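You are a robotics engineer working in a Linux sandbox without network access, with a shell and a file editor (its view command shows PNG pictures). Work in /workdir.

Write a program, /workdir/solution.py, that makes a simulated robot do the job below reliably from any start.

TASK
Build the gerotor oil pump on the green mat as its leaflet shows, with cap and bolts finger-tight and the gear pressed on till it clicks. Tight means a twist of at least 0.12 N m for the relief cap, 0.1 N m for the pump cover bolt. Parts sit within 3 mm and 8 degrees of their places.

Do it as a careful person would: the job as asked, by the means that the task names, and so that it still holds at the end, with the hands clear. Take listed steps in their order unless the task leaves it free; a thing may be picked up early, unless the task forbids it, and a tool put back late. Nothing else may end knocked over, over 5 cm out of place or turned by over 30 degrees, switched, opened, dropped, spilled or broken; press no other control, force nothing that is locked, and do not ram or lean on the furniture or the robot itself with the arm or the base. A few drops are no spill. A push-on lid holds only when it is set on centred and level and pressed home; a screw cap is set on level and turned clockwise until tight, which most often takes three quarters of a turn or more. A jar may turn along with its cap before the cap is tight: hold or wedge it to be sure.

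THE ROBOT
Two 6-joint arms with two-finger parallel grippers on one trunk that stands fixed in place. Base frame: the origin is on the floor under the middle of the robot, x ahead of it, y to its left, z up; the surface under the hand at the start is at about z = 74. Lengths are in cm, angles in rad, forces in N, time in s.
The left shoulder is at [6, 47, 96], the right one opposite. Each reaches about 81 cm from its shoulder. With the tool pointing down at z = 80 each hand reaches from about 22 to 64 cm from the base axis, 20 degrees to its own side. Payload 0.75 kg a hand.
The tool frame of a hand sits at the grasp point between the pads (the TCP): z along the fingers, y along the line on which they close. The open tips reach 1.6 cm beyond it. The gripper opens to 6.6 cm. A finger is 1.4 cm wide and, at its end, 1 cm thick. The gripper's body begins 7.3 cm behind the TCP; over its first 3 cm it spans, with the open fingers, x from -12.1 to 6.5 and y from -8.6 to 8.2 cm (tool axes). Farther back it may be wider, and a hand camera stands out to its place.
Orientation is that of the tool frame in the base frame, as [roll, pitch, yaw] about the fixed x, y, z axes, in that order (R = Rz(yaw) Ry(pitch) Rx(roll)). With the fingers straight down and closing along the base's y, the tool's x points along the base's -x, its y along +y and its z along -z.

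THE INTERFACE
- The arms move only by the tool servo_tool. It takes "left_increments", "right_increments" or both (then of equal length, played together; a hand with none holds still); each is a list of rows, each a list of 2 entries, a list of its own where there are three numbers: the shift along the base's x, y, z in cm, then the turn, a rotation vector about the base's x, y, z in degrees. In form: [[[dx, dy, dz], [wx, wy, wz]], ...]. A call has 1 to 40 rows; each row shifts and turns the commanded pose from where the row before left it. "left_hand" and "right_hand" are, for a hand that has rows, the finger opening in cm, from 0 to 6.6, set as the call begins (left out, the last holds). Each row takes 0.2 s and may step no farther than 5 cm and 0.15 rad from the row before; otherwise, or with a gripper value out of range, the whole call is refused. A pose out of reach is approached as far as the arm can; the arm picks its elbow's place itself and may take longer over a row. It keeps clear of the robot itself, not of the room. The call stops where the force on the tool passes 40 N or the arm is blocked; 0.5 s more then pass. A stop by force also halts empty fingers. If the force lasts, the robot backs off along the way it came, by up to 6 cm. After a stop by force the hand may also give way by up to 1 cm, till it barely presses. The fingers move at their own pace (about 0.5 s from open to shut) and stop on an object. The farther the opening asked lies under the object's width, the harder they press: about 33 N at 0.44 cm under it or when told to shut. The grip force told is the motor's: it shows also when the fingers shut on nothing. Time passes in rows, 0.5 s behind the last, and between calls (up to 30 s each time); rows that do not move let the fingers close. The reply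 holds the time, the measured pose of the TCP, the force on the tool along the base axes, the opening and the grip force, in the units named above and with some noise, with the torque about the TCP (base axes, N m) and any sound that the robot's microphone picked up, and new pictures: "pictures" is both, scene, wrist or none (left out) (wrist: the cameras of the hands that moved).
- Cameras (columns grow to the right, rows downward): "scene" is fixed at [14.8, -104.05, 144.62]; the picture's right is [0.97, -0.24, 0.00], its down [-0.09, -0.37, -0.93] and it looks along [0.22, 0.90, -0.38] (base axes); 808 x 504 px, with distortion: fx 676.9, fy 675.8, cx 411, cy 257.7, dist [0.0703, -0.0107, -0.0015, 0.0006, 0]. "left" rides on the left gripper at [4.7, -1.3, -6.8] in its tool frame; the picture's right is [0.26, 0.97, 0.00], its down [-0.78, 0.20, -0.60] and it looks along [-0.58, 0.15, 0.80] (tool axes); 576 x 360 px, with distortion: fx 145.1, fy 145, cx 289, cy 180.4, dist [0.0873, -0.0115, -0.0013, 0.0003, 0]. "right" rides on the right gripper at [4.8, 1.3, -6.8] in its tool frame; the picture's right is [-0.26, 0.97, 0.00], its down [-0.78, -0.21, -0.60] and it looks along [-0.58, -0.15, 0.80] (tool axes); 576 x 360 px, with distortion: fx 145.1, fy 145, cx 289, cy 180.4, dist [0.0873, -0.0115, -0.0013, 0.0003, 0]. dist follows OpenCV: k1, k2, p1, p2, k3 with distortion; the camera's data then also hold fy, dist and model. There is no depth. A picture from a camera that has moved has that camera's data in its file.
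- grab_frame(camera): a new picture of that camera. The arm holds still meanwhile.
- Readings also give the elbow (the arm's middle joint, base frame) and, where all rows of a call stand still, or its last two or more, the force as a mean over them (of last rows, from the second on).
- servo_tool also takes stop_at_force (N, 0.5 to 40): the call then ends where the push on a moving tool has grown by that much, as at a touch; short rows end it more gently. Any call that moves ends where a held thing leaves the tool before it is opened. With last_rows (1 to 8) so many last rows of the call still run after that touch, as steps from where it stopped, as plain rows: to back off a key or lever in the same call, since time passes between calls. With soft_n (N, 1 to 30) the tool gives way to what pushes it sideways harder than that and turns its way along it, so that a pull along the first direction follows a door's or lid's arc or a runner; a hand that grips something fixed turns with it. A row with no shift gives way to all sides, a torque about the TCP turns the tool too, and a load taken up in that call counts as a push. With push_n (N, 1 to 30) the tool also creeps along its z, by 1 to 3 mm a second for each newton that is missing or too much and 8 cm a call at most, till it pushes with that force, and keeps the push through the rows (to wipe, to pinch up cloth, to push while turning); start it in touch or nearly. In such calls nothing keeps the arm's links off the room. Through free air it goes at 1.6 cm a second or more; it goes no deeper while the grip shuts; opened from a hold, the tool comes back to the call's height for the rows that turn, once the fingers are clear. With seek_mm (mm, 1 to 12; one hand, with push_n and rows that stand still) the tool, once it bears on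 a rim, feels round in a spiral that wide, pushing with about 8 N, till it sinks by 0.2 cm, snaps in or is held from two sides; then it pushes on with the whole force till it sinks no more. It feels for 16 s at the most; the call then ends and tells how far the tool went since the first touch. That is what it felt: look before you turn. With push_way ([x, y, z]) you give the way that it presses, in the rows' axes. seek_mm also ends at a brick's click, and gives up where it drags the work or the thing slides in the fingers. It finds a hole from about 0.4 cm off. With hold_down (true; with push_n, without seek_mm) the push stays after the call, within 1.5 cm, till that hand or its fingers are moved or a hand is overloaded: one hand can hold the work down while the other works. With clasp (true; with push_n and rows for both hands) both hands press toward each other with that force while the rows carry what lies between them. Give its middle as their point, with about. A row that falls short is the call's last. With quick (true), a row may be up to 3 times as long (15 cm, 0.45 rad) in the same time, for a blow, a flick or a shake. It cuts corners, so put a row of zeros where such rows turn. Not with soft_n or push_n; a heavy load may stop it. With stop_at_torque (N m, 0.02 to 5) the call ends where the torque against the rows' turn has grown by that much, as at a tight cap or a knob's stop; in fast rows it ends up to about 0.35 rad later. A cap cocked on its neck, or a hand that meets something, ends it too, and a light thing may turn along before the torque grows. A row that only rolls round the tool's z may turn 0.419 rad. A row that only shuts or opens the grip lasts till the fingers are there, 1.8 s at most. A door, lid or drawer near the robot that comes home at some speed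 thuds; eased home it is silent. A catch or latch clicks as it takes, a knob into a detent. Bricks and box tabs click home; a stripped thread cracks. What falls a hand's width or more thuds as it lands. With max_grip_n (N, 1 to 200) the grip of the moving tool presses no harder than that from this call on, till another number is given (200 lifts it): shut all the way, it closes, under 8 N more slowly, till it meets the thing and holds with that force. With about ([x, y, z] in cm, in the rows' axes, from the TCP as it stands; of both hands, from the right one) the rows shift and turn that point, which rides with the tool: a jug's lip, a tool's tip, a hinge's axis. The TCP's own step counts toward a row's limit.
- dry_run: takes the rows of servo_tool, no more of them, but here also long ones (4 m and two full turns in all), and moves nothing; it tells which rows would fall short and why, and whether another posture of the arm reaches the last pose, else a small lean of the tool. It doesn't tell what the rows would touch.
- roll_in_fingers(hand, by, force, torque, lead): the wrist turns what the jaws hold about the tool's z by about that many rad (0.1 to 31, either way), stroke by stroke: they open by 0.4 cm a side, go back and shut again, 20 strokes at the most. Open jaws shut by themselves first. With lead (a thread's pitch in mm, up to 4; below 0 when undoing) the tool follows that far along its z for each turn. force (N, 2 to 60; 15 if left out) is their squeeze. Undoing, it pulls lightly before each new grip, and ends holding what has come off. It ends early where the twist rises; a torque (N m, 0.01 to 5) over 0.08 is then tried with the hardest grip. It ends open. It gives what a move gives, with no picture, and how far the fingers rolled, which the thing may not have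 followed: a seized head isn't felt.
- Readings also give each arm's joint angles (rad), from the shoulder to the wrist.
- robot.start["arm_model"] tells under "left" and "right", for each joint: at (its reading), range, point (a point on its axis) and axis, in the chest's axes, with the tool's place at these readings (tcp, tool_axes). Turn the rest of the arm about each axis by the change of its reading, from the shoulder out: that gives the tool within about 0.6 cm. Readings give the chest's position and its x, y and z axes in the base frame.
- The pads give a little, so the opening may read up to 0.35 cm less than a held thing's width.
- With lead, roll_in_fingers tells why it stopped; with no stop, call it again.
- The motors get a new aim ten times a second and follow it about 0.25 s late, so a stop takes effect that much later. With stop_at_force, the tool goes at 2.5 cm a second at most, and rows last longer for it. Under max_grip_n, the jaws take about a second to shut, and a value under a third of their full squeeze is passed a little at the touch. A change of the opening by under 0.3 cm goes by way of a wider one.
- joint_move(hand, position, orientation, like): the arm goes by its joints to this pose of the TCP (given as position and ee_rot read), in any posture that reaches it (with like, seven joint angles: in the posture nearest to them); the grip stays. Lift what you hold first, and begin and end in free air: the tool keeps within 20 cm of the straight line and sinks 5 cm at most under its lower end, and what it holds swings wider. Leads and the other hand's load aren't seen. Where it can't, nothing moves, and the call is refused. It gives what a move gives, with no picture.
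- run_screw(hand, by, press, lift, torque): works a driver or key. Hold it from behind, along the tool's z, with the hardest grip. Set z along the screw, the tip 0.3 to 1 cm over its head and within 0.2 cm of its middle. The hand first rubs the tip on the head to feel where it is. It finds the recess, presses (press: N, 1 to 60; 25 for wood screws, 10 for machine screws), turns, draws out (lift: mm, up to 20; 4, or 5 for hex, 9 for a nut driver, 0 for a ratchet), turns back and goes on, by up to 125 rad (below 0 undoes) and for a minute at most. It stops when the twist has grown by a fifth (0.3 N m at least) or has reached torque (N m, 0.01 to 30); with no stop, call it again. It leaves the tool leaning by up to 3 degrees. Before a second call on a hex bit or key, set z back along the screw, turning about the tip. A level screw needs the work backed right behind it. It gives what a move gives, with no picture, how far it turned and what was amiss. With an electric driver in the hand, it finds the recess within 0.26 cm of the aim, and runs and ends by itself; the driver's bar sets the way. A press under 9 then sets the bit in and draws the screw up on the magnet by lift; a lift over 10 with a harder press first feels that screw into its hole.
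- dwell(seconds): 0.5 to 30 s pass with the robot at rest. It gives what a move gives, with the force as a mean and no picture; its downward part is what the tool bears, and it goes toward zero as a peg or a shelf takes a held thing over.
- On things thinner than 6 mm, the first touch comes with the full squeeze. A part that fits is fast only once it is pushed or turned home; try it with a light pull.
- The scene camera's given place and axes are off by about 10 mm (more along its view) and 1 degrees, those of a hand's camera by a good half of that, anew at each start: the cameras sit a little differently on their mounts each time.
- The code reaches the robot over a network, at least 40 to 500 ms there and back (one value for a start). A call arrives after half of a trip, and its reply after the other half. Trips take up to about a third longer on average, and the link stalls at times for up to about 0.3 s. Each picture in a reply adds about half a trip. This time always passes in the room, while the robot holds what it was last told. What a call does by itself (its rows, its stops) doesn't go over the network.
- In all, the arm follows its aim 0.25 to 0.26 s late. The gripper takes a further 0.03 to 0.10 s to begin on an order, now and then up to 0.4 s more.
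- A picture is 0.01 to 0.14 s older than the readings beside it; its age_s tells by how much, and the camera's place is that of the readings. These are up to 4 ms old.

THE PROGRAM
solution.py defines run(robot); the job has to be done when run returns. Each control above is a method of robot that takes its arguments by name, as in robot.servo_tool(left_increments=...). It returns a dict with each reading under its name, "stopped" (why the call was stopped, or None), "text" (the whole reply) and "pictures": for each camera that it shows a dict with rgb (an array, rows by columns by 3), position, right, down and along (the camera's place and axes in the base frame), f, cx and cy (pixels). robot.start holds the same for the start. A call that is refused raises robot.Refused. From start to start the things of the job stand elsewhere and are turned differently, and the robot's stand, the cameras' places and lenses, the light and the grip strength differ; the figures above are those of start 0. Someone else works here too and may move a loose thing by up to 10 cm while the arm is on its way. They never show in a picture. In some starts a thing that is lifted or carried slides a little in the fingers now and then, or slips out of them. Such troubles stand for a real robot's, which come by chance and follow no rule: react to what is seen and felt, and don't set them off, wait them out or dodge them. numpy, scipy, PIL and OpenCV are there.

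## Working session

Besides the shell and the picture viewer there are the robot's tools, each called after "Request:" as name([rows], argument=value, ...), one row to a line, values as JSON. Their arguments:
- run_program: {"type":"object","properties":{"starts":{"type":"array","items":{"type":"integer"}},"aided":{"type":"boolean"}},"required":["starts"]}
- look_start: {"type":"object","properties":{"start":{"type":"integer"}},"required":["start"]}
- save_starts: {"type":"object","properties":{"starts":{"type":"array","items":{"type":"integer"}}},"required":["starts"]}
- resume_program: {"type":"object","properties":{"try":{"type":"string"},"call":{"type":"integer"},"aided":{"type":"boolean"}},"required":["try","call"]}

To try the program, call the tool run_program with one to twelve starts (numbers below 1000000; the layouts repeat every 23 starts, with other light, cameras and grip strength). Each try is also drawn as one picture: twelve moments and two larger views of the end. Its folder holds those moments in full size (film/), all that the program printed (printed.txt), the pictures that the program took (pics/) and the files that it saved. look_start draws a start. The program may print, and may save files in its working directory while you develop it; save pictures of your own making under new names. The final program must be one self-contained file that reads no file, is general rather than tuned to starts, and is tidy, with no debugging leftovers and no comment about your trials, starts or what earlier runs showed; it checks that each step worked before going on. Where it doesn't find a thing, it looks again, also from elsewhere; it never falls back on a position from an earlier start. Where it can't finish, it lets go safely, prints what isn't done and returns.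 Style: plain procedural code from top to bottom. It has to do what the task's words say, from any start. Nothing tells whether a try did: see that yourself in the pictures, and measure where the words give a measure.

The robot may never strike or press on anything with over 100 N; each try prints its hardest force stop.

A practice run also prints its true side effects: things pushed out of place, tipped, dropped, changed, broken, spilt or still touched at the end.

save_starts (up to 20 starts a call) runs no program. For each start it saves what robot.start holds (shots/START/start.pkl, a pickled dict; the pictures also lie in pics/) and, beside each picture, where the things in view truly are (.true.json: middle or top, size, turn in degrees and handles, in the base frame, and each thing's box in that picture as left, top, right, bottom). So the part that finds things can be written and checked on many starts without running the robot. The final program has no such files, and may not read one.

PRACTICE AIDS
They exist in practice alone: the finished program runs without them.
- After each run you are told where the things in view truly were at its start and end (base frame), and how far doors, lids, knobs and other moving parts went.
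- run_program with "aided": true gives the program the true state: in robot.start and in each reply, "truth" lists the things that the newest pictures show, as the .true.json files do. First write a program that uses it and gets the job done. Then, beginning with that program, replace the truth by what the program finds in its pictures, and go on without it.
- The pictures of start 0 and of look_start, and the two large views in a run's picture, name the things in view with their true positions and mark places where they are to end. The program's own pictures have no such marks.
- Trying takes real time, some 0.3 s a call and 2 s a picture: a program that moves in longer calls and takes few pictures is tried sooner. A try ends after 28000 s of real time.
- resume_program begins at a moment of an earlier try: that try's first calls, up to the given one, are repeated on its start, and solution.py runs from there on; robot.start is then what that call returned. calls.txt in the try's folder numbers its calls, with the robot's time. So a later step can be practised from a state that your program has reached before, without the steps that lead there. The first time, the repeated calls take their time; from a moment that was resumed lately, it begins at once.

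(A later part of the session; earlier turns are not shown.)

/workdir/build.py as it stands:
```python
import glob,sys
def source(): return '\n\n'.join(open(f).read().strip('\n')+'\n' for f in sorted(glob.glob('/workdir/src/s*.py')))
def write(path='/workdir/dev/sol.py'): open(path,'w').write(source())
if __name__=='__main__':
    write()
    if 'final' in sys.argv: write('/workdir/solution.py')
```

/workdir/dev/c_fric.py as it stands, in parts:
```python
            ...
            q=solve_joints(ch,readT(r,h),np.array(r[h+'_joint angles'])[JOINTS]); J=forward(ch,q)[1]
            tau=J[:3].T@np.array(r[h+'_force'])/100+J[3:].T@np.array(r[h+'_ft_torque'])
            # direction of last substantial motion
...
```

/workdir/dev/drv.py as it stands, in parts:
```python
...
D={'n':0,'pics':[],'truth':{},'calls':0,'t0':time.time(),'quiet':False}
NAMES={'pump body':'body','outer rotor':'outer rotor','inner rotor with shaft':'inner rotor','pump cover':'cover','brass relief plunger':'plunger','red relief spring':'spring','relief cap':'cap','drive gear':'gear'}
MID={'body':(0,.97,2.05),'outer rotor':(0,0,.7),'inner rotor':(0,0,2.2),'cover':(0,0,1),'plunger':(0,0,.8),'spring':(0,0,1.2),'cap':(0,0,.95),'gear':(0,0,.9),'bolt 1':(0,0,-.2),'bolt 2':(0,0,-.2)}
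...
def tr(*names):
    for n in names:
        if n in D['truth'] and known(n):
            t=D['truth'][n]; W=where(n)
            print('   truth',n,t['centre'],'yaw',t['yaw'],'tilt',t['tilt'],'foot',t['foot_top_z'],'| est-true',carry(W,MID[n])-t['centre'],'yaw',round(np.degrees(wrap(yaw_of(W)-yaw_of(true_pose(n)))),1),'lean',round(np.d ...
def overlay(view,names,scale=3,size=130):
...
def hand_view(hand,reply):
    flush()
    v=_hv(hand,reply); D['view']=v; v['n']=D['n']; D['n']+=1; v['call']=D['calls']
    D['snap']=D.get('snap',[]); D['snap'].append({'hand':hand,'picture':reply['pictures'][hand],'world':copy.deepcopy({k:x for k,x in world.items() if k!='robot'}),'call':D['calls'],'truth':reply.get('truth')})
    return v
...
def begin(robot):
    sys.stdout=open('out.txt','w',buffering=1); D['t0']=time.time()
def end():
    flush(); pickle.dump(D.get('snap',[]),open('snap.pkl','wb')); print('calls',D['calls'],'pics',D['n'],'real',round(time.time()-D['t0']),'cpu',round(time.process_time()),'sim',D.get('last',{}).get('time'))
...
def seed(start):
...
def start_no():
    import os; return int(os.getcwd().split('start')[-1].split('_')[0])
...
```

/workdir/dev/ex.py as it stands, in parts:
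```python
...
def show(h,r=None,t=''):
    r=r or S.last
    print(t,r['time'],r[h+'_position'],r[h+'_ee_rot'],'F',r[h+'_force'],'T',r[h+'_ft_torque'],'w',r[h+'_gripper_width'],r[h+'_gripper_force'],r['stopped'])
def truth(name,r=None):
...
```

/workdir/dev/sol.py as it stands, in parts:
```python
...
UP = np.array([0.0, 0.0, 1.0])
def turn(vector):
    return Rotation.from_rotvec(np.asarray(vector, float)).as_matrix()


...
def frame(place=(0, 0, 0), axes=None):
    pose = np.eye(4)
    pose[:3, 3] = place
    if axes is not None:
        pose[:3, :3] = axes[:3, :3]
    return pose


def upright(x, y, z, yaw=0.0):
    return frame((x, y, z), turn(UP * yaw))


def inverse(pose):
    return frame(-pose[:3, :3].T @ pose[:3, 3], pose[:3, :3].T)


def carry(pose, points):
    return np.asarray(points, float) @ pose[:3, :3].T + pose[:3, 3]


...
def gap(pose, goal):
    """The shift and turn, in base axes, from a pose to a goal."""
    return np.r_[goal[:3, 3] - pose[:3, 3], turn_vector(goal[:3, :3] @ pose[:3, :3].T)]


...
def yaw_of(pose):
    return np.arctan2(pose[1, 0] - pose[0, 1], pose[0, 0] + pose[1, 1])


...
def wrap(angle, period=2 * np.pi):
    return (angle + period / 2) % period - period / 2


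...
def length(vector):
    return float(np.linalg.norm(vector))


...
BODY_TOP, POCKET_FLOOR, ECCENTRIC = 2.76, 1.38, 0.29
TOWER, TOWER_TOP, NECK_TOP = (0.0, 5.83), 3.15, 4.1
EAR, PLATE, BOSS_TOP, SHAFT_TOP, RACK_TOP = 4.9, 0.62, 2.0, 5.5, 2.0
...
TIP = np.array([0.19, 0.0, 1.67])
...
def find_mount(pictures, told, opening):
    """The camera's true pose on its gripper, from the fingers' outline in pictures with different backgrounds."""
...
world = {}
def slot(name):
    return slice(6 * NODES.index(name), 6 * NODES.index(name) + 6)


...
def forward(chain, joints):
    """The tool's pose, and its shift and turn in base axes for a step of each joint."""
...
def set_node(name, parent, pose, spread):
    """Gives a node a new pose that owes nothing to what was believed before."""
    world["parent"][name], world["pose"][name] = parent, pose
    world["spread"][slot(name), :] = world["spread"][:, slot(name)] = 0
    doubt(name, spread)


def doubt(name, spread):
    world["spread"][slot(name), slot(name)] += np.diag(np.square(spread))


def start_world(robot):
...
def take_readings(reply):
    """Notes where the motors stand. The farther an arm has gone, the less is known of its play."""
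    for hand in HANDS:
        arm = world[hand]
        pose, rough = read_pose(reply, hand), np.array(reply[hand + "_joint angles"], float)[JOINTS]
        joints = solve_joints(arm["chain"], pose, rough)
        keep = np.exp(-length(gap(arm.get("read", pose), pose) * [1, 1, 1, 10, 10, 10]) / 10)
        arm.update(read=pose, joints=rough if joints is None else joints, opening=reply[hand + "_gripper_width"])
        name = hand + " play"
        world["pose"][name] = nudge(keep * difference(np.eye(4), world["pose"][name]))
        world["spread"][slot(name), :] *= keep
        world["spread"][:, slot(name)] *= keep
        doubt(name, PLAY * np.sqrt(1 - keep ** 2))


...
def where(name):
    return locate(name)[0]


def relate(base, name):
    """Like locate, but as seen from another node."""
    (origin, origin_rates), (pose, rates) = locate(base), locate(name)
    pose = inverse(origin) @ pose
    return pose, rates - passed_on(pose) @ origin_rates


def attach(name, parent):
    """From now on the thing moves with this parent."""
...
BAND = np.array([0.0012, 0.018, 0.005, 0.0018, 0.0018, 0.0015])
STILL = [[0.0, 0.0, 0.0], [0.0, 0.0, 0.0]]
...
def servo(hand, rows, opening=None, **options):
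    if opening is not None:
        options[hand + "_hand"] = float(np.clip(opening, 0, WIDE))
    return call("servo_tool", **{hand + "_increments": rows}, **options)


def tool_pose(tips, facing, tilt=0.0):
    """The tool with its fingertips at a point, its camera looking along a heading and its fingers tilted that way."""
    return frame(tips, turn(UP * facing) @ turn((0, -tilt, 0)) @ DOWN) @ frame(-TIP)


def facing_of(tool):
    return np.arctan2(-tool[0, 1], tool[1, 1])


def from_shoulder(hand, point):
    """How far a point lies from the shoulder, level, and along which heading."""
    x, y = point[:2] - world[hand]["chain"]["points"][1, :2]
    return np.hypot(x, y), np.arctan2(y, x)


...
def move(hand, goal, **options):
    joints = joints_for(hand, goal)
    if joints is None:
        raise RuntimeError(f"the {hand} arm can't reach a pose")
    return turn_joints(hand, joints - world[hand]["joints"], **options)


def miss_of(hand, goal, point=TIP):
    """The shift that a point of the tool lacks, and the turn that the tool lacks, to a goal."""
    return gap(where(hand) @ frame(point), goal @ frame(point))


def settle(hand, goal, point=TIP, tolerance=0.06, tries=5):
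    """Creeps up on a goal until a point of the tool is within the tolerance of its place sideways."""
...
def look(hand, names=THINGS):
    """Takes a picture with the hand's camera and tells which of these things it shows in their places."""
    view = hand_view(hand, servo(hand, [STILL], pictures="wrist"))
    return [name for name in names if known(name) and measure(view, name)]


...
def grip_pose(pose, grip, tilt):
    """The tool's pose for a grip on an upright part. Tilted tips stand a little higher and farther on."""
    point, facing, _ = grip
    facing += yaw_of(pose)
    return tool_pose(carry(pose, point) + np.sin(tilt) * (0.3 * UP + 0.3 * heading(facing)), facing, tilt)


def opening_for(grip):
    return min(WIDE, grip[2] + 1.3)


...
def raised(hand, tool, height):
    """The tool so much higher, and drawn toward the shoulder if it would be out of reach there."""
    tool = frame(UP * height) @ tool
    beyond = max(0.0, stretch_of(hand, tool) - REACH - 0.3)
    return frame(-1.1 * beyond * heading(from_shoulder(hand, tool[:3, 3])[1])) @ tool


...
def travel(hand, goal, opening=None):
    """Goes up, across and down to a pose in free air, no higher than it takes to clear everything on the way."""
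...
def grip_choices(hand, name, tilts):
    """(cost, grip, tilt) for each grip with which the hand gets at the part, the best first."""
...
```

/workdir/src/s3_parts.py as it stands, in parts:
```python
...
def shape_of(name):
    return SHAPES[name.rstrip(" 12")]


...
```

```bash
cd /workdir && ls runs/012_start6 && cat > dev/probe_lib.py <<'EOF'
import sys; sys.path.insert(0,'/workdir/dev')
from drv import *
import drv
KP=np.array([43,265,227,10,37,10.4])*100
def setup(robot,h):
    start_world(robot); seed(start_no())
    o='left' if h=='right' else 'right'; sg=1 if h=='left' else -1
    move(o,tool_pose((24,-sg*34,104),sg*0.7))
    R=[]
    for p in ((36,sg*14,94),(46,sg*20,92),(40,sg*8,90)):
        move(h,tool_pose(p,0.0,0.15)); R.append(servo(h,[STILL],pictures='wrist'))
    world[h]['mount'],sc=find_mount([r['pictures'][h] for r in R],world[h]['mount'],world[h]['opening']); print('mount',sc,world[h]['mount'][:3,3])
    for p in ((40,sg*8,90),(36,sg*14,88)):
        move(h,tool_pose(p,0.0,0.15)); look(h); print(np.degrees(world[h]['error']),world['pose'][h][:3,3])
def st(h,t=''):
    r=D['last']; print('  ',t,'call',D['calls'],'tip',carry(where(h),TIP),'F',r[h+'_force'],'tw %.3f'%(np.array(r[h+'_ft_torque'])@world[h]['read'][:3,2]),'w',r[h+'_gripper_width'],r[h+'_gripper_force'],'slack',(world[h]['slack']*1000).round())
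def inhand(h,n):
    P=world['pose'][n]; print('   in hand',n,P[:3,3],'axis',P[:3,2],'sd',np.sqrt(np.diag(world['spread'])[slot(n)]))
def pick(h,n,shift=0,only=None):
    print('== pick',n); D['only']=['body',n,'cover']
    ch=grip_choices(h,n,np.radians([0,8,14,20,26,32,38,44]))
    if only: ch=[c for c in ch if only(c)]
    c,grip,tilt=ch[0]; print('grip',c,grip,np.degrees(tilt))
    G=lambda z:raised(h,grip_pose(where(n),grip,tilt)@frame((shift,0,0)),z)
    top=shape_of(n)['bounds'][1,2]-grip[0][2]
    travel(h,G(top+3),opening_for(grip)); doubt(n,[.3,.3,0,0,0,.05]); look(h)
    move(h,G(min(top,1.3)+.6),pace=1); look(h); settle(h,G(min(top,1.3)+.6),tolerance=.1)
    move(h,G(0),pace=.6); settle(h,G(0),tolerance=.1,tries=3); look(h); print('miss',miss_of(h,G(0))); tr(n)
    servo(h,[STILL]*3,0); st(h,'shut'); attach(n,h); doubt(n,[.1,.1,.05,.01,.01,.05]); look(h); inhand(h,n)
    T=where(h)
    for z in (.6,1.8,3.5): move(h,raised(h,T,z),pace=.6)
    st(h,'lift'); doubt(n,[.03,.03,.03,.01,.01,.02] if n!='body' else [.2,.2,.2,.1,.1,.05]); look(h); inhand(h,n); tr(n)
    return grip,tilt
def insert(h,n,spot,entry,depth,facing):
    print('== insert',n)
    low=shape_of(n)['bounds'][0,2]
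    def G(z):
        T=where('body')@spot()@frame(UP*z)@inverse(world['pose'][n])
        if facing is not None:
            P=(where('body')@spot())[:3,3]; T=frame(P,turn(UP*wrap(facing-facing_of(T))))@frame(-P)@T
        return T
    pt=lambda:carry(world['pose'][n],UP*low)
    travel(h,G(entry+2)); doubt('body',[.3,.3,0,0,0,.04]); look(h)
    move(h,G(entry+.5),pace=.8)
    for i in range(3):
        settle(h,G(entry+.4),pt()); look(h); m=miss_of(h,G(entry+.4),pt()); print('miss',m)
        if length(m[:2])<.07: break
    inhand(h,n); tr(n,'body')
    for k in range(9):
        z=where(h)[2,3]; now=-miss_of(h,G(0),pt())[2]; move(h,G(max(entry-depth-.1,now-.7)),pace=.3,free=False); m=miss_of(h,G(entry-depth),pt()); st(h,'down '+str(m[:3]))
        if m[2]>-.08 or (k and z-where(h)[2,3]<.05): break
    look(h); print('miss',miss_of(h,G(entry-depth),pt())); tr(n,'body')
def put(h,n,xy,yaw=None):
    print('== put',n); T=where(h); P=where(n); az=from_shoulder(h,np.array(xy))[1]
    S=upright(*xy,74,yaw_of(P)+wrap(az-facing_of(T)) if yaw is None else yaw); G=lambda z:frame(UP*z)@S@inverse(world['pose'][n])
    travel(h,G(2)); look(h); tr(n); move(h,G(.4),pace=.8); settle(h,G(.4),tolerance=.2)
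    for k in range(3):
        z=where(h)[2,3]; move(h,G(-.15),pace=.3,free=False); st(h,'down')
        if k and z-where(h)[2,3]<.05: break
    look(h); tr(n); relax(h); servo(h,[STILL]*3,world[h]['opening']+1.2); P=where(n); set_node(n,None,upright(*P[:2,3],74,yaw_of(P)),[.3,.3,.02,.002,.002,.1]); T=where(h)
    for z in (.8,4): move(h,raised(h,T,z),pace=1)
    look(h); tr(n)
def release(h,n,pose,s):
    relax(h); servo(h,[STILL]*3,world[h]['opening']+1.2); set_node(n,'body',pose,s); T=where(h); st(h,'open')
    for z in (.8,4): move(h,raised(h,T,z),pace=1)
    doubt('body',[.2,.2,0,0,0,.04]); look(h); tr(n,'body'); print('   in body',world['pose'][n][:3,3],np.degrees(yaw_of(world['pose'][n])))
def command(h,target,rows=2,**o):
    """sets the command to joints+target"""
    a=world[h]; q=a['joints']; P=[forward(a['chain'],q+a['slack']+(target-a['slack'])*k/rows)[0] for k in range(rows+1)]
    S=[gap(x,y) for x,y in zip(P,P[1:])]
    r=servo(h,[[s[:3].tolist(),np.degrees(s[3:]).tolist()] for s in S],**o)
    a['slack']=target-(a['joints']-q) if not r['stopped'] else np.zeros(6)
    return r
def loaded(h,F):
    a=world[h]; J=forward(a['chain'],a['joints']+a['error'])[1]; t=-F*J[2]/KP
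    return t+np.sign(t)*BAND*(np.abs(t)>BAND/4)
def press(h,F,**o): return command(h,loaded(h,F),rows=4,**o)
def relax(h): return command(h,np.zeros(6))
def roll(h,by,step=.3,**o):
    a=world[h]; z=forward(a['chain'],a['joints']+a['slack'])[0][:3,2]; n=int(abs(by)/step)+1; q=a['joints']
    r=servo(h,[[[0,0,0],np.degrees(z*by/n).tolist()]]*n,**o)
    d=a['joints']-q; s=np.sign(a['chain']['axes'][5]@a['chain']['tool'][:3,2])
    if not r['stopped']: a['slack']=a['slack']-d+np.array([0,0,0,0,0,s*by])
    else: a['slack']=np.zeros(6)
    st(h,'roll %.2f dq %s'%(by,(d*1000).round())); return r
def screw(h,n,F,count,lim=.25):
    by=2*np.pi/3
    for k in range(count):
        press(h,F); st(h,'press')
        stop=False
        for j in range(2):
            r=roll(h,by/2,step=.2,stop_at_torque=lim); stop|=bool(r['stopped'])
            if stop: break
        attach(n,h) if world['parent'][n]!=h else 0
        doubt('body',[.1,.1,0,0,0,.1]); look(h); tr(n,'body')
        relax(h); servo(h,[STILL]*2,world[h]['opening']+1.2); st(h,'open'); attach(n,'body'); doubt(n,[.02,.02,.05,0,0,.1])
        roll(h,-by if not stop else -np.pi/3*np.ceil((j+1)),step=.3)
        look(h); P=where(n); T=where(h); 
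        f=facing_of(T)+wrap(yaw_of(P)-facing_of(T),np.pi/3); G=tool_pose(carry(P,UP*(.45 if n=='cap' else .35)),f)@frame((.2,0,0))
        print('   miss',miss_of(h,G)); settle(h,G,tolerance=.12,tries=3); servo(h,[STILL]*3,0); attach(n,h); doubt(n,[.05,.05,.03,.005,.005,.1])
        if stop and k>1: D['stops']=D.get('stops',0)+1
        if D.get('stops',0)>=3: break
    D['stops']=0
    relax(h); servo(h,[STILL]*2,world[h]['opening']+1.2); attach(n,'body'); T=where(h)
    for z in (.8,4): move(h,raised(h,T,z),pace=1)
    doubt('body',[.2,.2,0,0,0,.04]); look(h); tr(n,'body')
def do_outer(h):
    n='outer rotor'; az=from_shoulder(h,where('body')[:3,3])[1]; pick(h,n); insert(h,n,lambda:frame((ECCENTRIC,0,POCKET_FLOOR)),1.38,.5,az)
    release(h,n,upright(ECCENTRIC,0,POCKET_FLOOR,yaw_of(relate('body',n)[0])),[.05,.05,.03,.005,.005,.1])
def do_inner(h):
    n='inner rotor'; az=from_shoulder(h,where('body')[:3,3])[1]; pick(h,n); y=1.25*yaw_of(world['pose']['outer rotor'])
    now=yaw_of(relate('body',n)[0])+wrap(az-facing_of(where(h))); y=now+wrap(y-now,np.pi/2)
    insert(h,n,lambda:upright(0,0,POCKET_FLOOR,y),2.5,2.5,None); release(h,n,upright(0,0,POCKET_FLOOR,y),[.03,.03,.03,.005,.005,.05])
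def tower_facing(h):
    az=from_shoulder(h,where('body')[:3,3])[1]; return az+np.clip(wrap(yaw_of(where('body'))+np.pi/2-az),-1.,1.)
def do_plunger(h):
    n='plunger'; pick(h,n); put(h,n,(40,20)); pick(h,n); insert(h,n,lambda:frame((*TOWER,.6)),3.5,.5,tower_facing(h)); release(h,n,frame((*TOWER,.6)),[.04,.04,.03,.01,.01,.01])
def do_spring(h):
    n='spring'; pick(h,n); insert(h,n,lambda:frame((*TOWER,2.2)),1.9,1.1,tower_facing(h)); release(h,n,frame((*TOWER,2.2)),[.04,.04,.03,.01,.01,.01])
def do_cap(h,F=5):
    n='cap'; pick(h,n); put(h,n,(41,22)); pick(h,n,.2); insert(h,n,lambda:frame((*TOWER,NECK_TOP)),0.5,1.4,tower_facing(h)); screw(h,n,F,16)
def do_cover(h):
    n='cover'; az=from_shoulder(h,where('body')[:3,3])[1]; pick(h,n)
    now=yaw_of(relate('body',n)[0])+wrap(az-facing_of(where(h))); y=now+wrap(0-now,np.pi)
    insert(h,n,lambda:upright(0,0,BODY_TOP,y),4.15,4.15,None); release(h,n,upright(0,0,BODY_TOP,y),[.05,.05,.03,.005,.005,.03])
def do_bolt(h,n,side,F=5):
    az=from_shoulder(h,where('body')[:3,3])[1]; pick(h,n,.2); insert(h,n,lambda:frame((side*EAR,0,BODY_TOP+PLATE)),1.5,1.5,az+.8); screw(h,n,F,16)
def do_gear(h):
    n='gear'; az=from_shoulder(h,where('body')[:3,3])[1]; pick(h,n); put(h,n,(42,22)); pick(h,n)
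    insert(h,n,lambda:frame((0,0,POCKET_FLOOR+3.6)),1.9,1.9,az)
    for F in (5,10,15,20,25,30,35):
        r=press(h,F); st(h,'press %d'%F); print(r['text'][-200:] if 'click' in r['text'] else '',end=''); look(h); tr(n)
    release(h,n,relate('body',n)[0],[.05,.05,.1,.005,.005,.1])
EOF
cat > solution.py <<'EOF'
import sys; sys.path.insert(0,'/workdir/dev')
from probe_lib import *
def run(robot):
    begin(robot)
    try:
        h='left'; setup(robot,h); s=start_no()
        if s==29: do_plunger(h); do_spring(h); do_cap(h)
        if s==52: do_outer(h); do_inner(h); do_cover(h); do_bolt(h,'bolt 1',1); do_gear(h)
        if s==75:
            pick(h,'body'); put(h,'body',(44,14)); pick(h,'body'); put(h,'body',(45,8)); do_cap(h,2)
    except Exception: traceback.print_exc(file=sys.stdout)
    finally: end()
EOF
python3 build.py; cd dev && python3 -c "import probe_lib"
```

```text
calls.txt
film
film.png
out.txt
pics
printed.txt
snap.pkl
solution.py
```

Request:
run_program(starts=[29,52,75], aided=true)

```text
start 29: the program ran to its end; ended at 478 s after 350 calls; force stops 0; side effects: none; picture: runs/013_start29/film.png
truly, at the start (base frame, cm): pump body middle [45.1, 7.1, 76.0], turned 30.0 degrees; outer rotor middle [46.3, 26.2, 74.7], turned -68.0 degrees; inner rotor with shaft middle [32.5, 25.1, 78.2], turned -65.0 degrees; pump cover middle [59.0, 27.4, 75.0], turned 179.0 degrees; brass relief plunger middle [30.6, -6.2, 74.8], turned -97.0 degrees; red relief spring middle [32.5, 5.6, 76.1], turned -90.0 degrees; pump cover bolt middle [32.5, 17.1, 75.8], turned -90.0 degrees; pump cover bolt middle [32.5, 11.6, 75.8], turned -90.0 degrees; relief cap middle [36.9, -11.1, 74.9], turned -17.0 degrees; drive gear middle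 [45.5, -9.2, 74.9], turned 98.0 degrees; fuel injector middle [37.8, -17.2, 78.3], turned -90.0 degrees; fuel injector middle [37.8, -22.2, 78.3], turned -90.0 degrees; injector grommet middle [31.0, -16.7, 74.7], turned -90.0 degrees; injector grommet middle [31.0, -21.7, 74.7], turned -90.0 degrees; fuel injector middle [37.8, -27.2, 78.3], turned -90.0 degrees; injector grommet middle [31.0, -26.7, 74.7], turned -90.0 degrees
truly, at the end (base frame, cm): pump body middle [39.3, 8.5, 76.0], turned 25.0 degrees; outer rotor middle [46.3, 26.2, 74.7], turned -68.0 degrees; inner rotor with shaft middle [32.6, 25.0, 78.2], turned 177.0 degrees; pump cover middle [59.0, 27.4, 75.0], turned 179.0 degrees; pump cover bolt middle [32.5, 17.1, 75.8], turned -90.0 degrees; pump cover bolt middle [32.5, 11.6, 75.8], turned -90.0 degrees; relief cap middle [37.2, 12.8, 78.7], turned 21.0 degrees; drive gear middle [45.5, -9.2, 74.9], turned 98.0 degrees; fuel injector middle [37.8, -32.2, 78.3], turned -90.0 degrees; rail spacer middle [31.0, -37.2, 76.0], turned -90.0 degrees; fuel injector middle [37.8, -27.2, 78.3], turned -90.0 degrees; rail spacer middle [31.0, -42.4, 76.0], turned -90.0 degrees; brass pressure sensor middle [38.5, -37.5, 77.8], turned -90.0 degrees; injector grommet middle [31.0, -31.7, 74.7], turned -90.0 degrees; red pulse damper middle [38.5, -43.5, 77.4], turned -90.0 degrees; injector grommet middle [31.0, -26.7, 74.7], turned -90.0 degrees

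start 52: the program ran to its end; ended at 795 s after 468 calls; force stops 3, the hardest at 40 N; side effects: none; picture: runs/013_start52/film.png
truly, at the start (base frame, cm): pump body middle [45.1, 7.1, 76.0], turned 30.0 degrees; outer rotor middle [46.3, 26.2, 74.7], turned -68.0 degrees; inner rotor with shaft middle [32.5, 25.1, 78.2], turned -65.0 degrees; pump cover middle [59.0, 27.4, 75.0], turned 179.0 degrees; brass relief plunger middle [30.6, -6.2, 74.8], turned -97.0 degrees; red relief spring middle [32.5, 5.6, 76.1], turned -90.0 degrees; pump cover bolt middle [32.5, 17.1, 75.8], turned -90.0 degrees; pump cover bolt middle [32.5, 11.6, 75.8], turned -90.0 degrees; relief cap middle [36.9, -11.1, 74.9], turned -17.0 degrees; drive gear middle [45.5, -9.2, 74.9], turned 98.0 degrees; fuel injector middle [37.8, -17.2, 78.3], turned -90.0 degrees; injector grommet middle [31.0, -16.7, 74.7], turned -90.0 degrees; fuel injector middle [37.8, -22.2, 78.3], turned -90.0 degrees; injector grommet middle [31.0, -21.7, 74.7], turned -90.0 degrees; fuel injector middle [37.8, -27.2, 78.3], turned -90.0 degrees; injector grommet middle [31.0, -26.7, 74.7], turned -90.0 degrees
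truly, at the end (base frame, cm): pump body middle [44.7, 7.2, 76.0], turned 36.0 degrees; inner rotor with shaft middle [45.3, 6.4, 77.6], turned -101.0 degrees; pump cover middle [45.3, 6.5, 77.8], turned -146.0 degrees; brass relief plunger middle [30.6, -6.2, 74.8], turned -97.0 degrees; red relief spring middle [32.5, 5.6, 76.1], turned -90.0 degrees; pump cover bolt middle [49.3, 9.2, 77.9], turned 8.0 degrees; pump cover bolt middle [32.5, 11.6, 75.8], turned -90.0 degrees; relief cap middle [36.9, -11.1, 74.9], turned -17.0 degrees; drive gear middle [42.7, 21.4, 74.9], turned 132.0 degrees; fuel injector middle [37.8, -17.2, 78.3], turned -90.0 degrees; injector grommet middle [31.0, -16.7, 74.7], turned -90.0 degrees; fuel injector middle [37.8, -22.2, 78.3], turned -90.0 degrees; fuel injector middle [37.8, -32.2, 78.3], turned -90.0 degrees; rail spacer middle [31.0, -37.2, 76.0], turned -90.0 degrees; fuel injector middle [37.8, -27.2, 78.3], turned -90.0 degrees; rail spacer middle [31.0, -42.4, 76.0], turned -90.0 degrees

start 75: the program ran to its end; ended at 489 s after 321 calls; force stops 2, the hardest at 40 N; side effects: none; picture: runs/013_start75/film.png
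truly, at the start (base frame, cm): pump body middle [45.1, 7.0, 76.0], turned 30.0 degrees; outer rotor middle [46.3, 26.2, 74.7], turned -68.0 degrees; inner rotor with shaft middle [32.5, 25.1, 78.2], turned -65.0 degrees; pump cover middle [59.0, 27.4, 75.0], turned 179.0 degrees; brass relief plunger middle [30.6, -6.2, 74.8], turned -97.0 degrees; red relief spring middle [32.5, 5.5, 76.1], turned -90.0 degrees; pump cover bolt middle [32.5, 17.0, 75.8], turned -90.0 degrees; pump cover bolt middle [32.5, 11.5, 75.8], turned -90.0 degrees; relief cap middle [36.9, -11.1, 74.9], turned -17.0 degrees; drive gear middle [45.5, -9.2, 74.9], turned 98.0 degrees; fuel injector middle [37.8, -17.2, 78.3], turned -90.0 degrees; fuel injector middle [37.8, -22.2, 78.3], turned -90.0 degrees; injector grommet middle [31.0, -16.8, 74.7], turned -90.0 degrees; injector grommet middle [31.0, -21.8, 74.7], turned -90.0 degrees; fuel injector middle [37.8, -27.2, 78.3], turned -90.0 degrees; injector grommet middle [31.0, -26.8, 74.7], turned -90.0 degrees
truly, at the end (base frame, cm): pump body middle [45.1, 7.0, 76.0], turned 29.0 degrees; outer rotor middle [46.3, 26.2, 74.7], turned -68.0 degrees; inner rotor with shaft middle [32.4, 25.0, 78.2], turned -65.0 degrees; pump cover middle [59.0, 27.4, 75.0], turned 179.0 degrees; pump cover bolt middle [32.5, 17.0, 75.8], turned -90.0 degrees; pump cover bolt middle [32.5, 11.5, 75.8], turned -90.0 degrees; relief cap middle [47.1, 14.3, 74.9], turned 101.0 degrees; drive gear middle [45.5, -9.2, 74.9], turned 98.0 degrees; fuel injector middle [37.8, -32.2, 78.3], turned -90.0 degrees; rail spacer middle [31.0, -37.3, 76.0], turned -90.0 degrees; fuel injector middle [37.8, -27.2, 78.3], turned -90.0 degrees; rail spacer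 middle [31.0, -42.5, 76.0], turned -90.0 degrees; brass pressure sensor middle [38.5, -37.6, 77.8], turned -90.0 degrees; injector grommet middle [31.0, -31.8, 74.7], turned -90.0 degrees; red pulse damper middle [38.5, -43.6, 77.4], turned -90.0 degrees; injector grommet middle [31.0, -26.8, 74.7], turned -90.0 degrees
```

```bash
cd /workdir && grep -v "^  pic" runs/013_start29/out.txt | awk '/== insert cap/{f=1} f' | sed 's/ | est-true/ |/; s/foot //; s/slack.*//' | cut -c1-190 | head -110
```

```text
== insert cap
miss [ 0.03 -0.05  0.2  -0.01  0.    0.  ]
   in hand cap [-0.09  0.02  1.96] axis [ 0. -0. -1.] sd [0.02 0.02 0.03 0.01 0.01 0.01]
   truth cap [42.6, 11.3, 79.8] yaw -18.0 tilt 0 [78.8, 80.7] | [ 0.1  -0.13 -0.07] yaw -0.8 lean 0.4 
   truth body [45.1, 7.1, 76.0] yaw 30.0 tilt 0 [74.0, 78.1] | [ 0.05 -0.18  0.03] yaw -0.1 lean 0.0 
   down [ 0.25 -0.06 -0.93] call 162 tip [42.21 11.11 78.41] F [3.2, -4.0, 4.2] tw -0.014 w 2.09 32.8 
   down [ 0.09  0.05 -0.85] call 163 tip [42.36 11.01 78.33] F [-9.6, 8.8, 11.9] tw -0.082 w 2.09 32.7 
   down [-0.04  0.14 -0.84] call 164 tip [42.49 10.91 78.32] F [-12.8, 11.5, 19.1] tw -0.038 w 2.13 32.9 
miss [-0.06  0.17 -0.84  0.01  0.01 -0.  ]
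   truth cap [42.7, 11.1, 79.0] yaw -18.0 tilt 1 [78.1, 80.0] | [ 0.08 -0.14 -0.02] yaw -0.8 lean 0.7 
   truth body [45.1, 7.1, 76.0] yaw 30.0 tilt 0 [74.0, 78.1] | [ 0.05 -0.18  0.03] yaw -0.1 lean 0.0 
   press call 166 tip [42.53 10.87 78.33] F [13.5, -13.0, 12.6] tw 0.027 w 2.11 33.2 
   TEXT 167 servo_tool left joints allow a turn about the tool's z of: [2.967, -3.142]
   roll 1.05 dq [   -3.     5.     1.     9.     9. -1050.] call 167 tip [42.35 11.36 78.08] F [-3.7, 3.5, 5.9] tw 0.011 w 2.11 32.7 
   TEXT 168 servo_tool left joints allow a turn about the tool's z of: [1.92, -4.189]
   roll 1.05 dq [    0.     6.   -11.     1.    22. -1049.] call 168 tip [42.48 11.54 78.06] F [-9.7, 8.6, 6.2] tw -0.046 w 2.15 33.4 
   truth cap [42.4, 11.5, 78.7] yaw -138.0 tilt 0 [77.8, 79.7] | [ 0.13 -0.17 -0.04] yaw -0.8 lean 1.6 
   truth body [44.8, 7.3, 76.1] yaw 30.0 tilt 0 [74.0, 78.1] | [ 0.15 -0.18 -0.07] yaw -0.0 lean 0.0 
   open call 171 tip [42.3  11.74 78.3 ] F [1.5, -1.7, -0.3] tw -0.025 w 3.3 0.1 
   roll -2.09 dq [   2.   -1.    1.  -12.  -11. 2092.] call 172 tip [42.04 11.26 78.32] F [0.2, -0.8, 0.5] tw -0.007 w 3.3 0.0 
   miss [-0.23  0.25 -0.   -0.03 -0.03  0.02]
   press call 178 tip [41.9  11.36 78.2 ] F [12.8, -11.4, 7.4] tw -0.037 w 2.13 32.9 
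   TEXT 179 servo_tool left joints allow a turn about the tool's z of: [2.967, -3.142]
   roll 1.05 dq [  -11.     5.    -9.    26.    27. -1054.] call 179 tip [41.56 12.   78.2 ] F [-9.6, 10.2, 3.7] tw -0.090 w 2.13 33.6 
   TEXT 180 servo_tool left joints allow a turn about the tool's z of: [1.92, -4.189]
   roll 1.05 dq [   -2.    17.   -35.    -5.    46. -1047.] call 180 tip [41.93 12.31 78.25] F [-11.1, 10.6, 5.3] tw -0.075 w 2.15 33.2 
   truth cap [41.9, 12.1, 78.8] yaw 103.0 tilt 2 [77.8, 79.8] | [-0.02 -0.08  0.01] yaw -0.3 lean 2.8 
   truth body [43.8, 7.7, 76.2] yaw 24.0 tilt 2 [73.9, 78.5] | [ 1.07 -0.51 -0.17] yaw 6.4 lean 0.0 
   open call 183 tip [41.83 12.41 78.91] F [1.9, -0.9, 0.1] tw -0.029 w 3.33 0.1 
   roll -2.09 dq [   7.   -1.   41.  -23.  -67. 2106.] call 184 tip [41.49 12.02 77.84] F [12.3, -11.8, -4.6] tw -0.001 w 3.33 0.2 
   miss [ 0.07 -0.03  1.14 -0.03 -0.06 -0.01]
   press call 190 tip [41.6  12.08 79.  ] F [10.6, -9.3, 9.7] tw -0.106 w 2.09 33.7 
   TEXT 191 servo_tool left joints allow a turn about the tool's z of: [2.967, -3.142]
   roll 1.05 dq [   -1.     4.    -7.    32.    22. -1061.] call 191 tip [41.1  12.16 79.  ] F [-11.1, 7.5, 5.3] tw -0.037 w 2.11 32.6 
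   TEXT 192 servo_tool left joints allow a turn about the tool's z of: [1.92, -4.189]
   roll 1.05 dq [    1.    15.   -28.     5.    52. -1042.] call 192 tip [41.03 12.39 79.01] F [-15.9, 12.5, 8.6] tw -0.108 w 2.12 32.7 
   truth cap [41.1, 12.8, 78.7] yaw -15.0 tilt 4 [77.7, 79.8] | [-0.13 -0.44  0.76] yaw -2.0 lean 2.2 
   truth body [40.9, 7.9, 76.3] yaw 0.0 tilt 4 [73.7, 78.9] | [ 3.98 -0.72 -0.27] yaw 30.4 lean 0.0 
   open call 195 tip [40.78 12.35 79.51] F [1.3, -0.7, 0.9] tw 0.011 w 3.34 0.2 
   roll -2.09 dq [  -2.    0.   31.  -28.  -50. 2096.] call 196 tip [40.86 12.38 78.65] F [12.9, -9.1, -2.3] tw 0.037 w 3.36 0.6 
   miss [-0.27 -0.19  0.81 -0.03 -0.07 -0.  ]
   press call 201 tip [40.42 12.32 79.5 ] F [4.7, -3.5, 5.4] tw 0.023 w 0.0 22.9 
   TEXT 202 servo_tool left joints allow a turn about the tool's z of: [2.967, -2.967]
   roll 1.05 dq [   -5.    16.   -15.    30.    28. -1062.] call 202 tip [40.05 12.59 79.13] F [-9.1, 8.8, 1.1] tw -0.008 w 0.0 22.6 
   TEXT 203 servo_tool left joints allow a turn about the tool's z of: [1.92, -4.014]
   roll 1.05 dq [   -1.    21.   -32.    -5.    52. -1043.] call 203 tip [40.26 12.99 78.96] F [-11.8, 11.9, 0.9] tw -0.014 w 0.0 22.6 
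   truth cap [38.0, 12.6, 78.6] yaw -3.0 tilt 0 [77.7, 79.6] | [2.19 0.3  0.72] yaw -133.6 lean 2.8 
   truth body [39.6, 8.1, 76.0] yaw 19.0 tilt 0 [74.0, 78.1] | [ 5.28 -0.92  0.03] yaw 11.4 lean 0.0 
   open call 206 tip [40.19 12.69 79.95] F [5.1, -4.7, 0.4] tw -0.027 w 1.22 0.1 
   roll -2.09 dq [   4.  -12.   53.  -10.  -79. 2099.] call 207 tip [39.81 12.25 79.07] F [9.2, -8.7, -0.3] tw 0.002 w 1.22 0.0 
   miss [ 0.18  0.32  0.74 -0.03 -0.08 -0.  ]
   press call 213 tip [39.65 12.89 79.55] F [2.9, -2.7, 4.8] tw -0.016 w 0.0 26.1 
   TEXT 214 servo_tool left joints allow a turn about the tool's z of: [2.967, -2.967]
   roll 1.05 dq [  -11.     9.    -8.    27.    17. -1064.] call 214 tip [39.59 13.4  79.33] F [-9.7, 8.5, 1.6] tw 0.010 w 0.0 25.4 
   TEXT 215 servo_tool left joints allow a turn about the tool's z of: [1.92, -4.014]
   roll 1.05 dq [   -2.    16.   -24.     3.    42. -1042.] call 215 tip [39.73 13.68 79.18] F [-11.5, 11.5, 1.5] tw -0.043 w 0.0 25.5 
   truth cap [37.5, 12.8, 78.7] yaw 9.0 tilt 0 [77.7, 79.6] | [2.11 0.73 0.95] yaw 94.7 lean 2.8 
   truth body [39.4, 8.3, 76.0] yaw 23.0 tilt 0 [74.0, 78.1] | [ 5.48 -1.12  0.03] yaw 7.4 lean 0.0 
   open call 218 tip [39.72 13.64 80.03] F [0.2, 0.8, 0.6] tw -0.027 w 1.21 0.0 
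   roll -2.09 dq [   8.  -11.   34.  -21.  -49. 2108.] call 219 tip [39.34 13.19 79.67] F [-1.3, 0.5, 0.5] tw -0.048 w 1.21 0.1 
   miss [ 0.06  0.17  0.37 -0.02 -0.06 -0.01]
   press call 223 tip [39.06 13.62 79.69] F [0.2, -0.6, 3.1] tw -0.001 w 0.01 25.7 
   TEXT 224 servo_tool left joints allow a turn about the tool's z of: [2.967, -2.967]
   roll 1.05 dq [  -12.    13.   -11.    31.    30. -1067.] call 224 tip [38.84 14.24 79.38] F [-11.3, 11.0, 0.2] tw 0.022 w 0.01 25.4 
   TEXT 225 servo_tool left joints allow a turn about the tool's z of: [1.92, -4.014]
   roll 1.05 dq [    1.    22.   -36.    -5.    49. -1039.] call 225 tip [39.16 14.42 79.28] F [-11.7, 11.2, 1.4] tw -0.064 w 0.01 25.6 
   truth cap [37.2, 12.8, 78.7] yaw 22.0 tilt 0 [77.7, 79.6] | [1.95 1.37 1.17] yaw -37.6 lean 2.4 
   truth body [39.3, 8.5, 76.0] yaw 25.0 tilt 0 [74.0, 78.1] | [ 5.58 -1.32  0.03] yaw 5.4 lean 0.0 
   open call 228 tip [38.98 14.34 80.09] F [6.1, -5.4, 1.4] tw -0.017 w 1.19 0.0 
   roll -2.09 dq [  13.  -16.   40.   -7.  -57. 2100.] call 229 tip [38.31 13.55 79.77] F [2.7, -6.4, 5.7] tw 0.070 w 1.19 0.1 
   miss [ 0.46  0.45  0.41 -0.03 -0.08  0.02]
   press call 235 tip [38.45 14.26 79.91] F [2.3, -3.0, 4.4] tw 0.012 w 0.01 25.7 
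   TEXT 236 servo_tool left joints allow a turn about the tool's z of: [2.967, -2.967]
   roll 1.05 dq [  -10.    10.    -1.    29.    22. -1070.] call 236 tip [38.09 14.94 79.51] F [-11.5, 10.5, 1.7] tw -0.008 w 0.01 25.5 
   TEXT 237 servo_tool left joints allow a turn about the tool's z of: [1.92, -4.014]
   roll 1.05 dq [   -1.    17.   -32.    -4.    40. -1039.] call 237 tip [38.5  15.08 79.5 ] F [-10.1, 10.8, 0.0] tw -0.059 w 0.01 26.0 
   truth cap [37.2, 12.8, 78.7] yaw 22.0 tilt 0 [77.7, 79.6] | [1.3  1.99 1.28] yaw -156.7 lean 4.3 
   truth body [39.3, 8.5, 76.0] yaw 25.0 tilt 0 [74.0, 78.1] | [ 5.58 -1.32  0.03] yaw 5.4 lean 0.0 
   open call 240 tip [38.36 15.07 80.25] F [4.5, -4.7, 0.3] tw 0.027 w 1.18 0.0 
   roll -2.09 dq [  14.  -10.   35.   -2.  -55. 2091.] call 241 tip [37.58 14.19 79.81] F [3.7, -7.1, 2.7] tw 0.044 w 1.18 0.2 
   miss [ 0.39  0.46  0.43 -0.02 -0.07  0.01]
   press call 247 tip [37.69 15.11 79.84] F [0.2, -1.7, 5.1] tw -0.012 w 0.0 25.9 
   TEXT 248 servo_tool left joints allow a turn about the tool's z of: [2.967, -2.967]
   roll 1.05 dq [   -6.     7.     2.    19.    15. -1057.] call 248 tip [37.37 15.76 79.47] F [-3.9, 3.3, 2.3] tw -0.001 w 0.0 25.9 
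   TEXT 249 servo_tool left joints allow a turn about the tool's z of: [1.92, -4.014]
   roll 1.05 dq [   -2.    13.   -23.    -2.    31. -1041.] call 249 tip [37.75 15.96 79.42] F [-10.7, 11.0, 1.4] tw -0.047 w 0.0 26.2 
   truth cap [37.2, 12.8, 78.7] yaw 21.0 tilt 0 [77.7, 79.6] | [0.47 2.96 1.12] yaw 84.9 lean 2.7 
   truth body [39.3, 8.5, 76.0] yaw 25.0 tilt 0 [74.0, 78.1] | [ 5.57 -1.31  0.03] yaw 5.4 lean 0.0 
   open call 252 tip [37.58 16.13 79.92] F [-3.4, 3.5, -0.7] tw 0.009 w 1.2 0.1 
   roll -2.09 dq [   0.   -0.   26.   -5.  -49. 2091.] call 253 tip [37.29 15.63 79.27] F [9.1, -8.5, -1.4] tw -0.026 w 1.2 0.0 
   miss [ 0.07  0.17  0.58 -0.03 -0.06  0.  ]
   press call 258 tip [37.   16.11 79.53] F [2.5, -1.9, 3.9] tw 0.049 w 0.03 25.6 
   TEXT 259 servo_tool left joints allow a turn about the tool's z of: [2.967, -2.967]
   roll 1.05 dq [   -8.    11.     0.    19.    18. -1057.] call 259 tip [36.68 16.84 79.1 ] F [-9.5, 9.4, 1.7] tw -0.063 w 0.03 25.5 
   TEXT 260 servo_tool left joints allow a turn about the tool's z of: [1.92, -4.014]
   roll 1.05 dq [   -1.    13.   -22.     2.    34. -1046.] call 260 tip [36.97 17.01 79.08] F [-10.0, 10.3, 1.8] tw -0.044 w 0.03 25.7 
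   truth cap [37.2, 12.8, 78.7] yaw 21.0 tilt 0 [77.7, 79.6] | [-0.28  4.15  0.84] yaw -34.3 lean 2.0 
   truth body [39.3, 8.5, 76.0] yaw 25.0 tilt 0 [74.0, 78.1] | [ 5.57 -1.3   0.03] yaw 5.4 lean 0.0 
   open call 263 tip [36.72 17.1  79.69] F [-1.9, 2.8, -1.7] tw -0.046 w 1.19 0.0 
   roll -2.09 dq [   3.   -0.   18.  -14.  -42. 2097.] call 264 tip [36.59 16.54 79.26] F [7.1, -6.9, -0.3] tw -0.006 w 1.19 0.0 
   miss [-0.08  0.3   0.42 -0.03 -0.08  0.01]
   press call 269 tip [36.23 17.12 79.27] F [-1.0, 1.0, 1.8] tw -0.014 w 0.01 26.3 
   TEXT 270 servo_tool left joints allow a turn about the tool's z of: [2.967, -2.967]
   roll 1.05 dq [   -9.     5.     0.    29.    16. -1073.] call 270 tip [35.94 17.69 79.05] F [-6.8, 5.1, 2.8] tw -0.011 w 0.01 25.6 
   TEXT 271 servo_tool left joints allow a turn about the tool's z of: [1.92, -4.014]
   roll 1.05 dq [   -3.    15.   -22.     2.    36. -1045.] call 271 tip [36.22 17.96 78.93] F [-10.1, 10.0, 1.6] tw -0.032 w 0.01 26.0 
   truth cap [37.2, 12.8, 78.7] yaw 21.0 tilt 0 [77.7, 79.6] | [-1.08  4.96  0.83] yaw -154.0 lean 4.5 
   truth body [39.3, 8.5, 76.0] yaw 25.0 tilt 0 [74.0, 78.1] | [ 5.56 -1.29  0.03] yaw 5.4 lean 0.0 
   open call 274 tip [36.18 17.97 79.47] F [-1.3, 3.2, -1.1] tw 0.015 w 1.17 0.1 
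   roll -2.09 dq [   7.   -0.   19.  -25.  -42. 2110.] call 275 tip [36.   17.43 79.01] F [7.4, -6.9, -0.5] tw -0.022 w 1.17 0.0 
```

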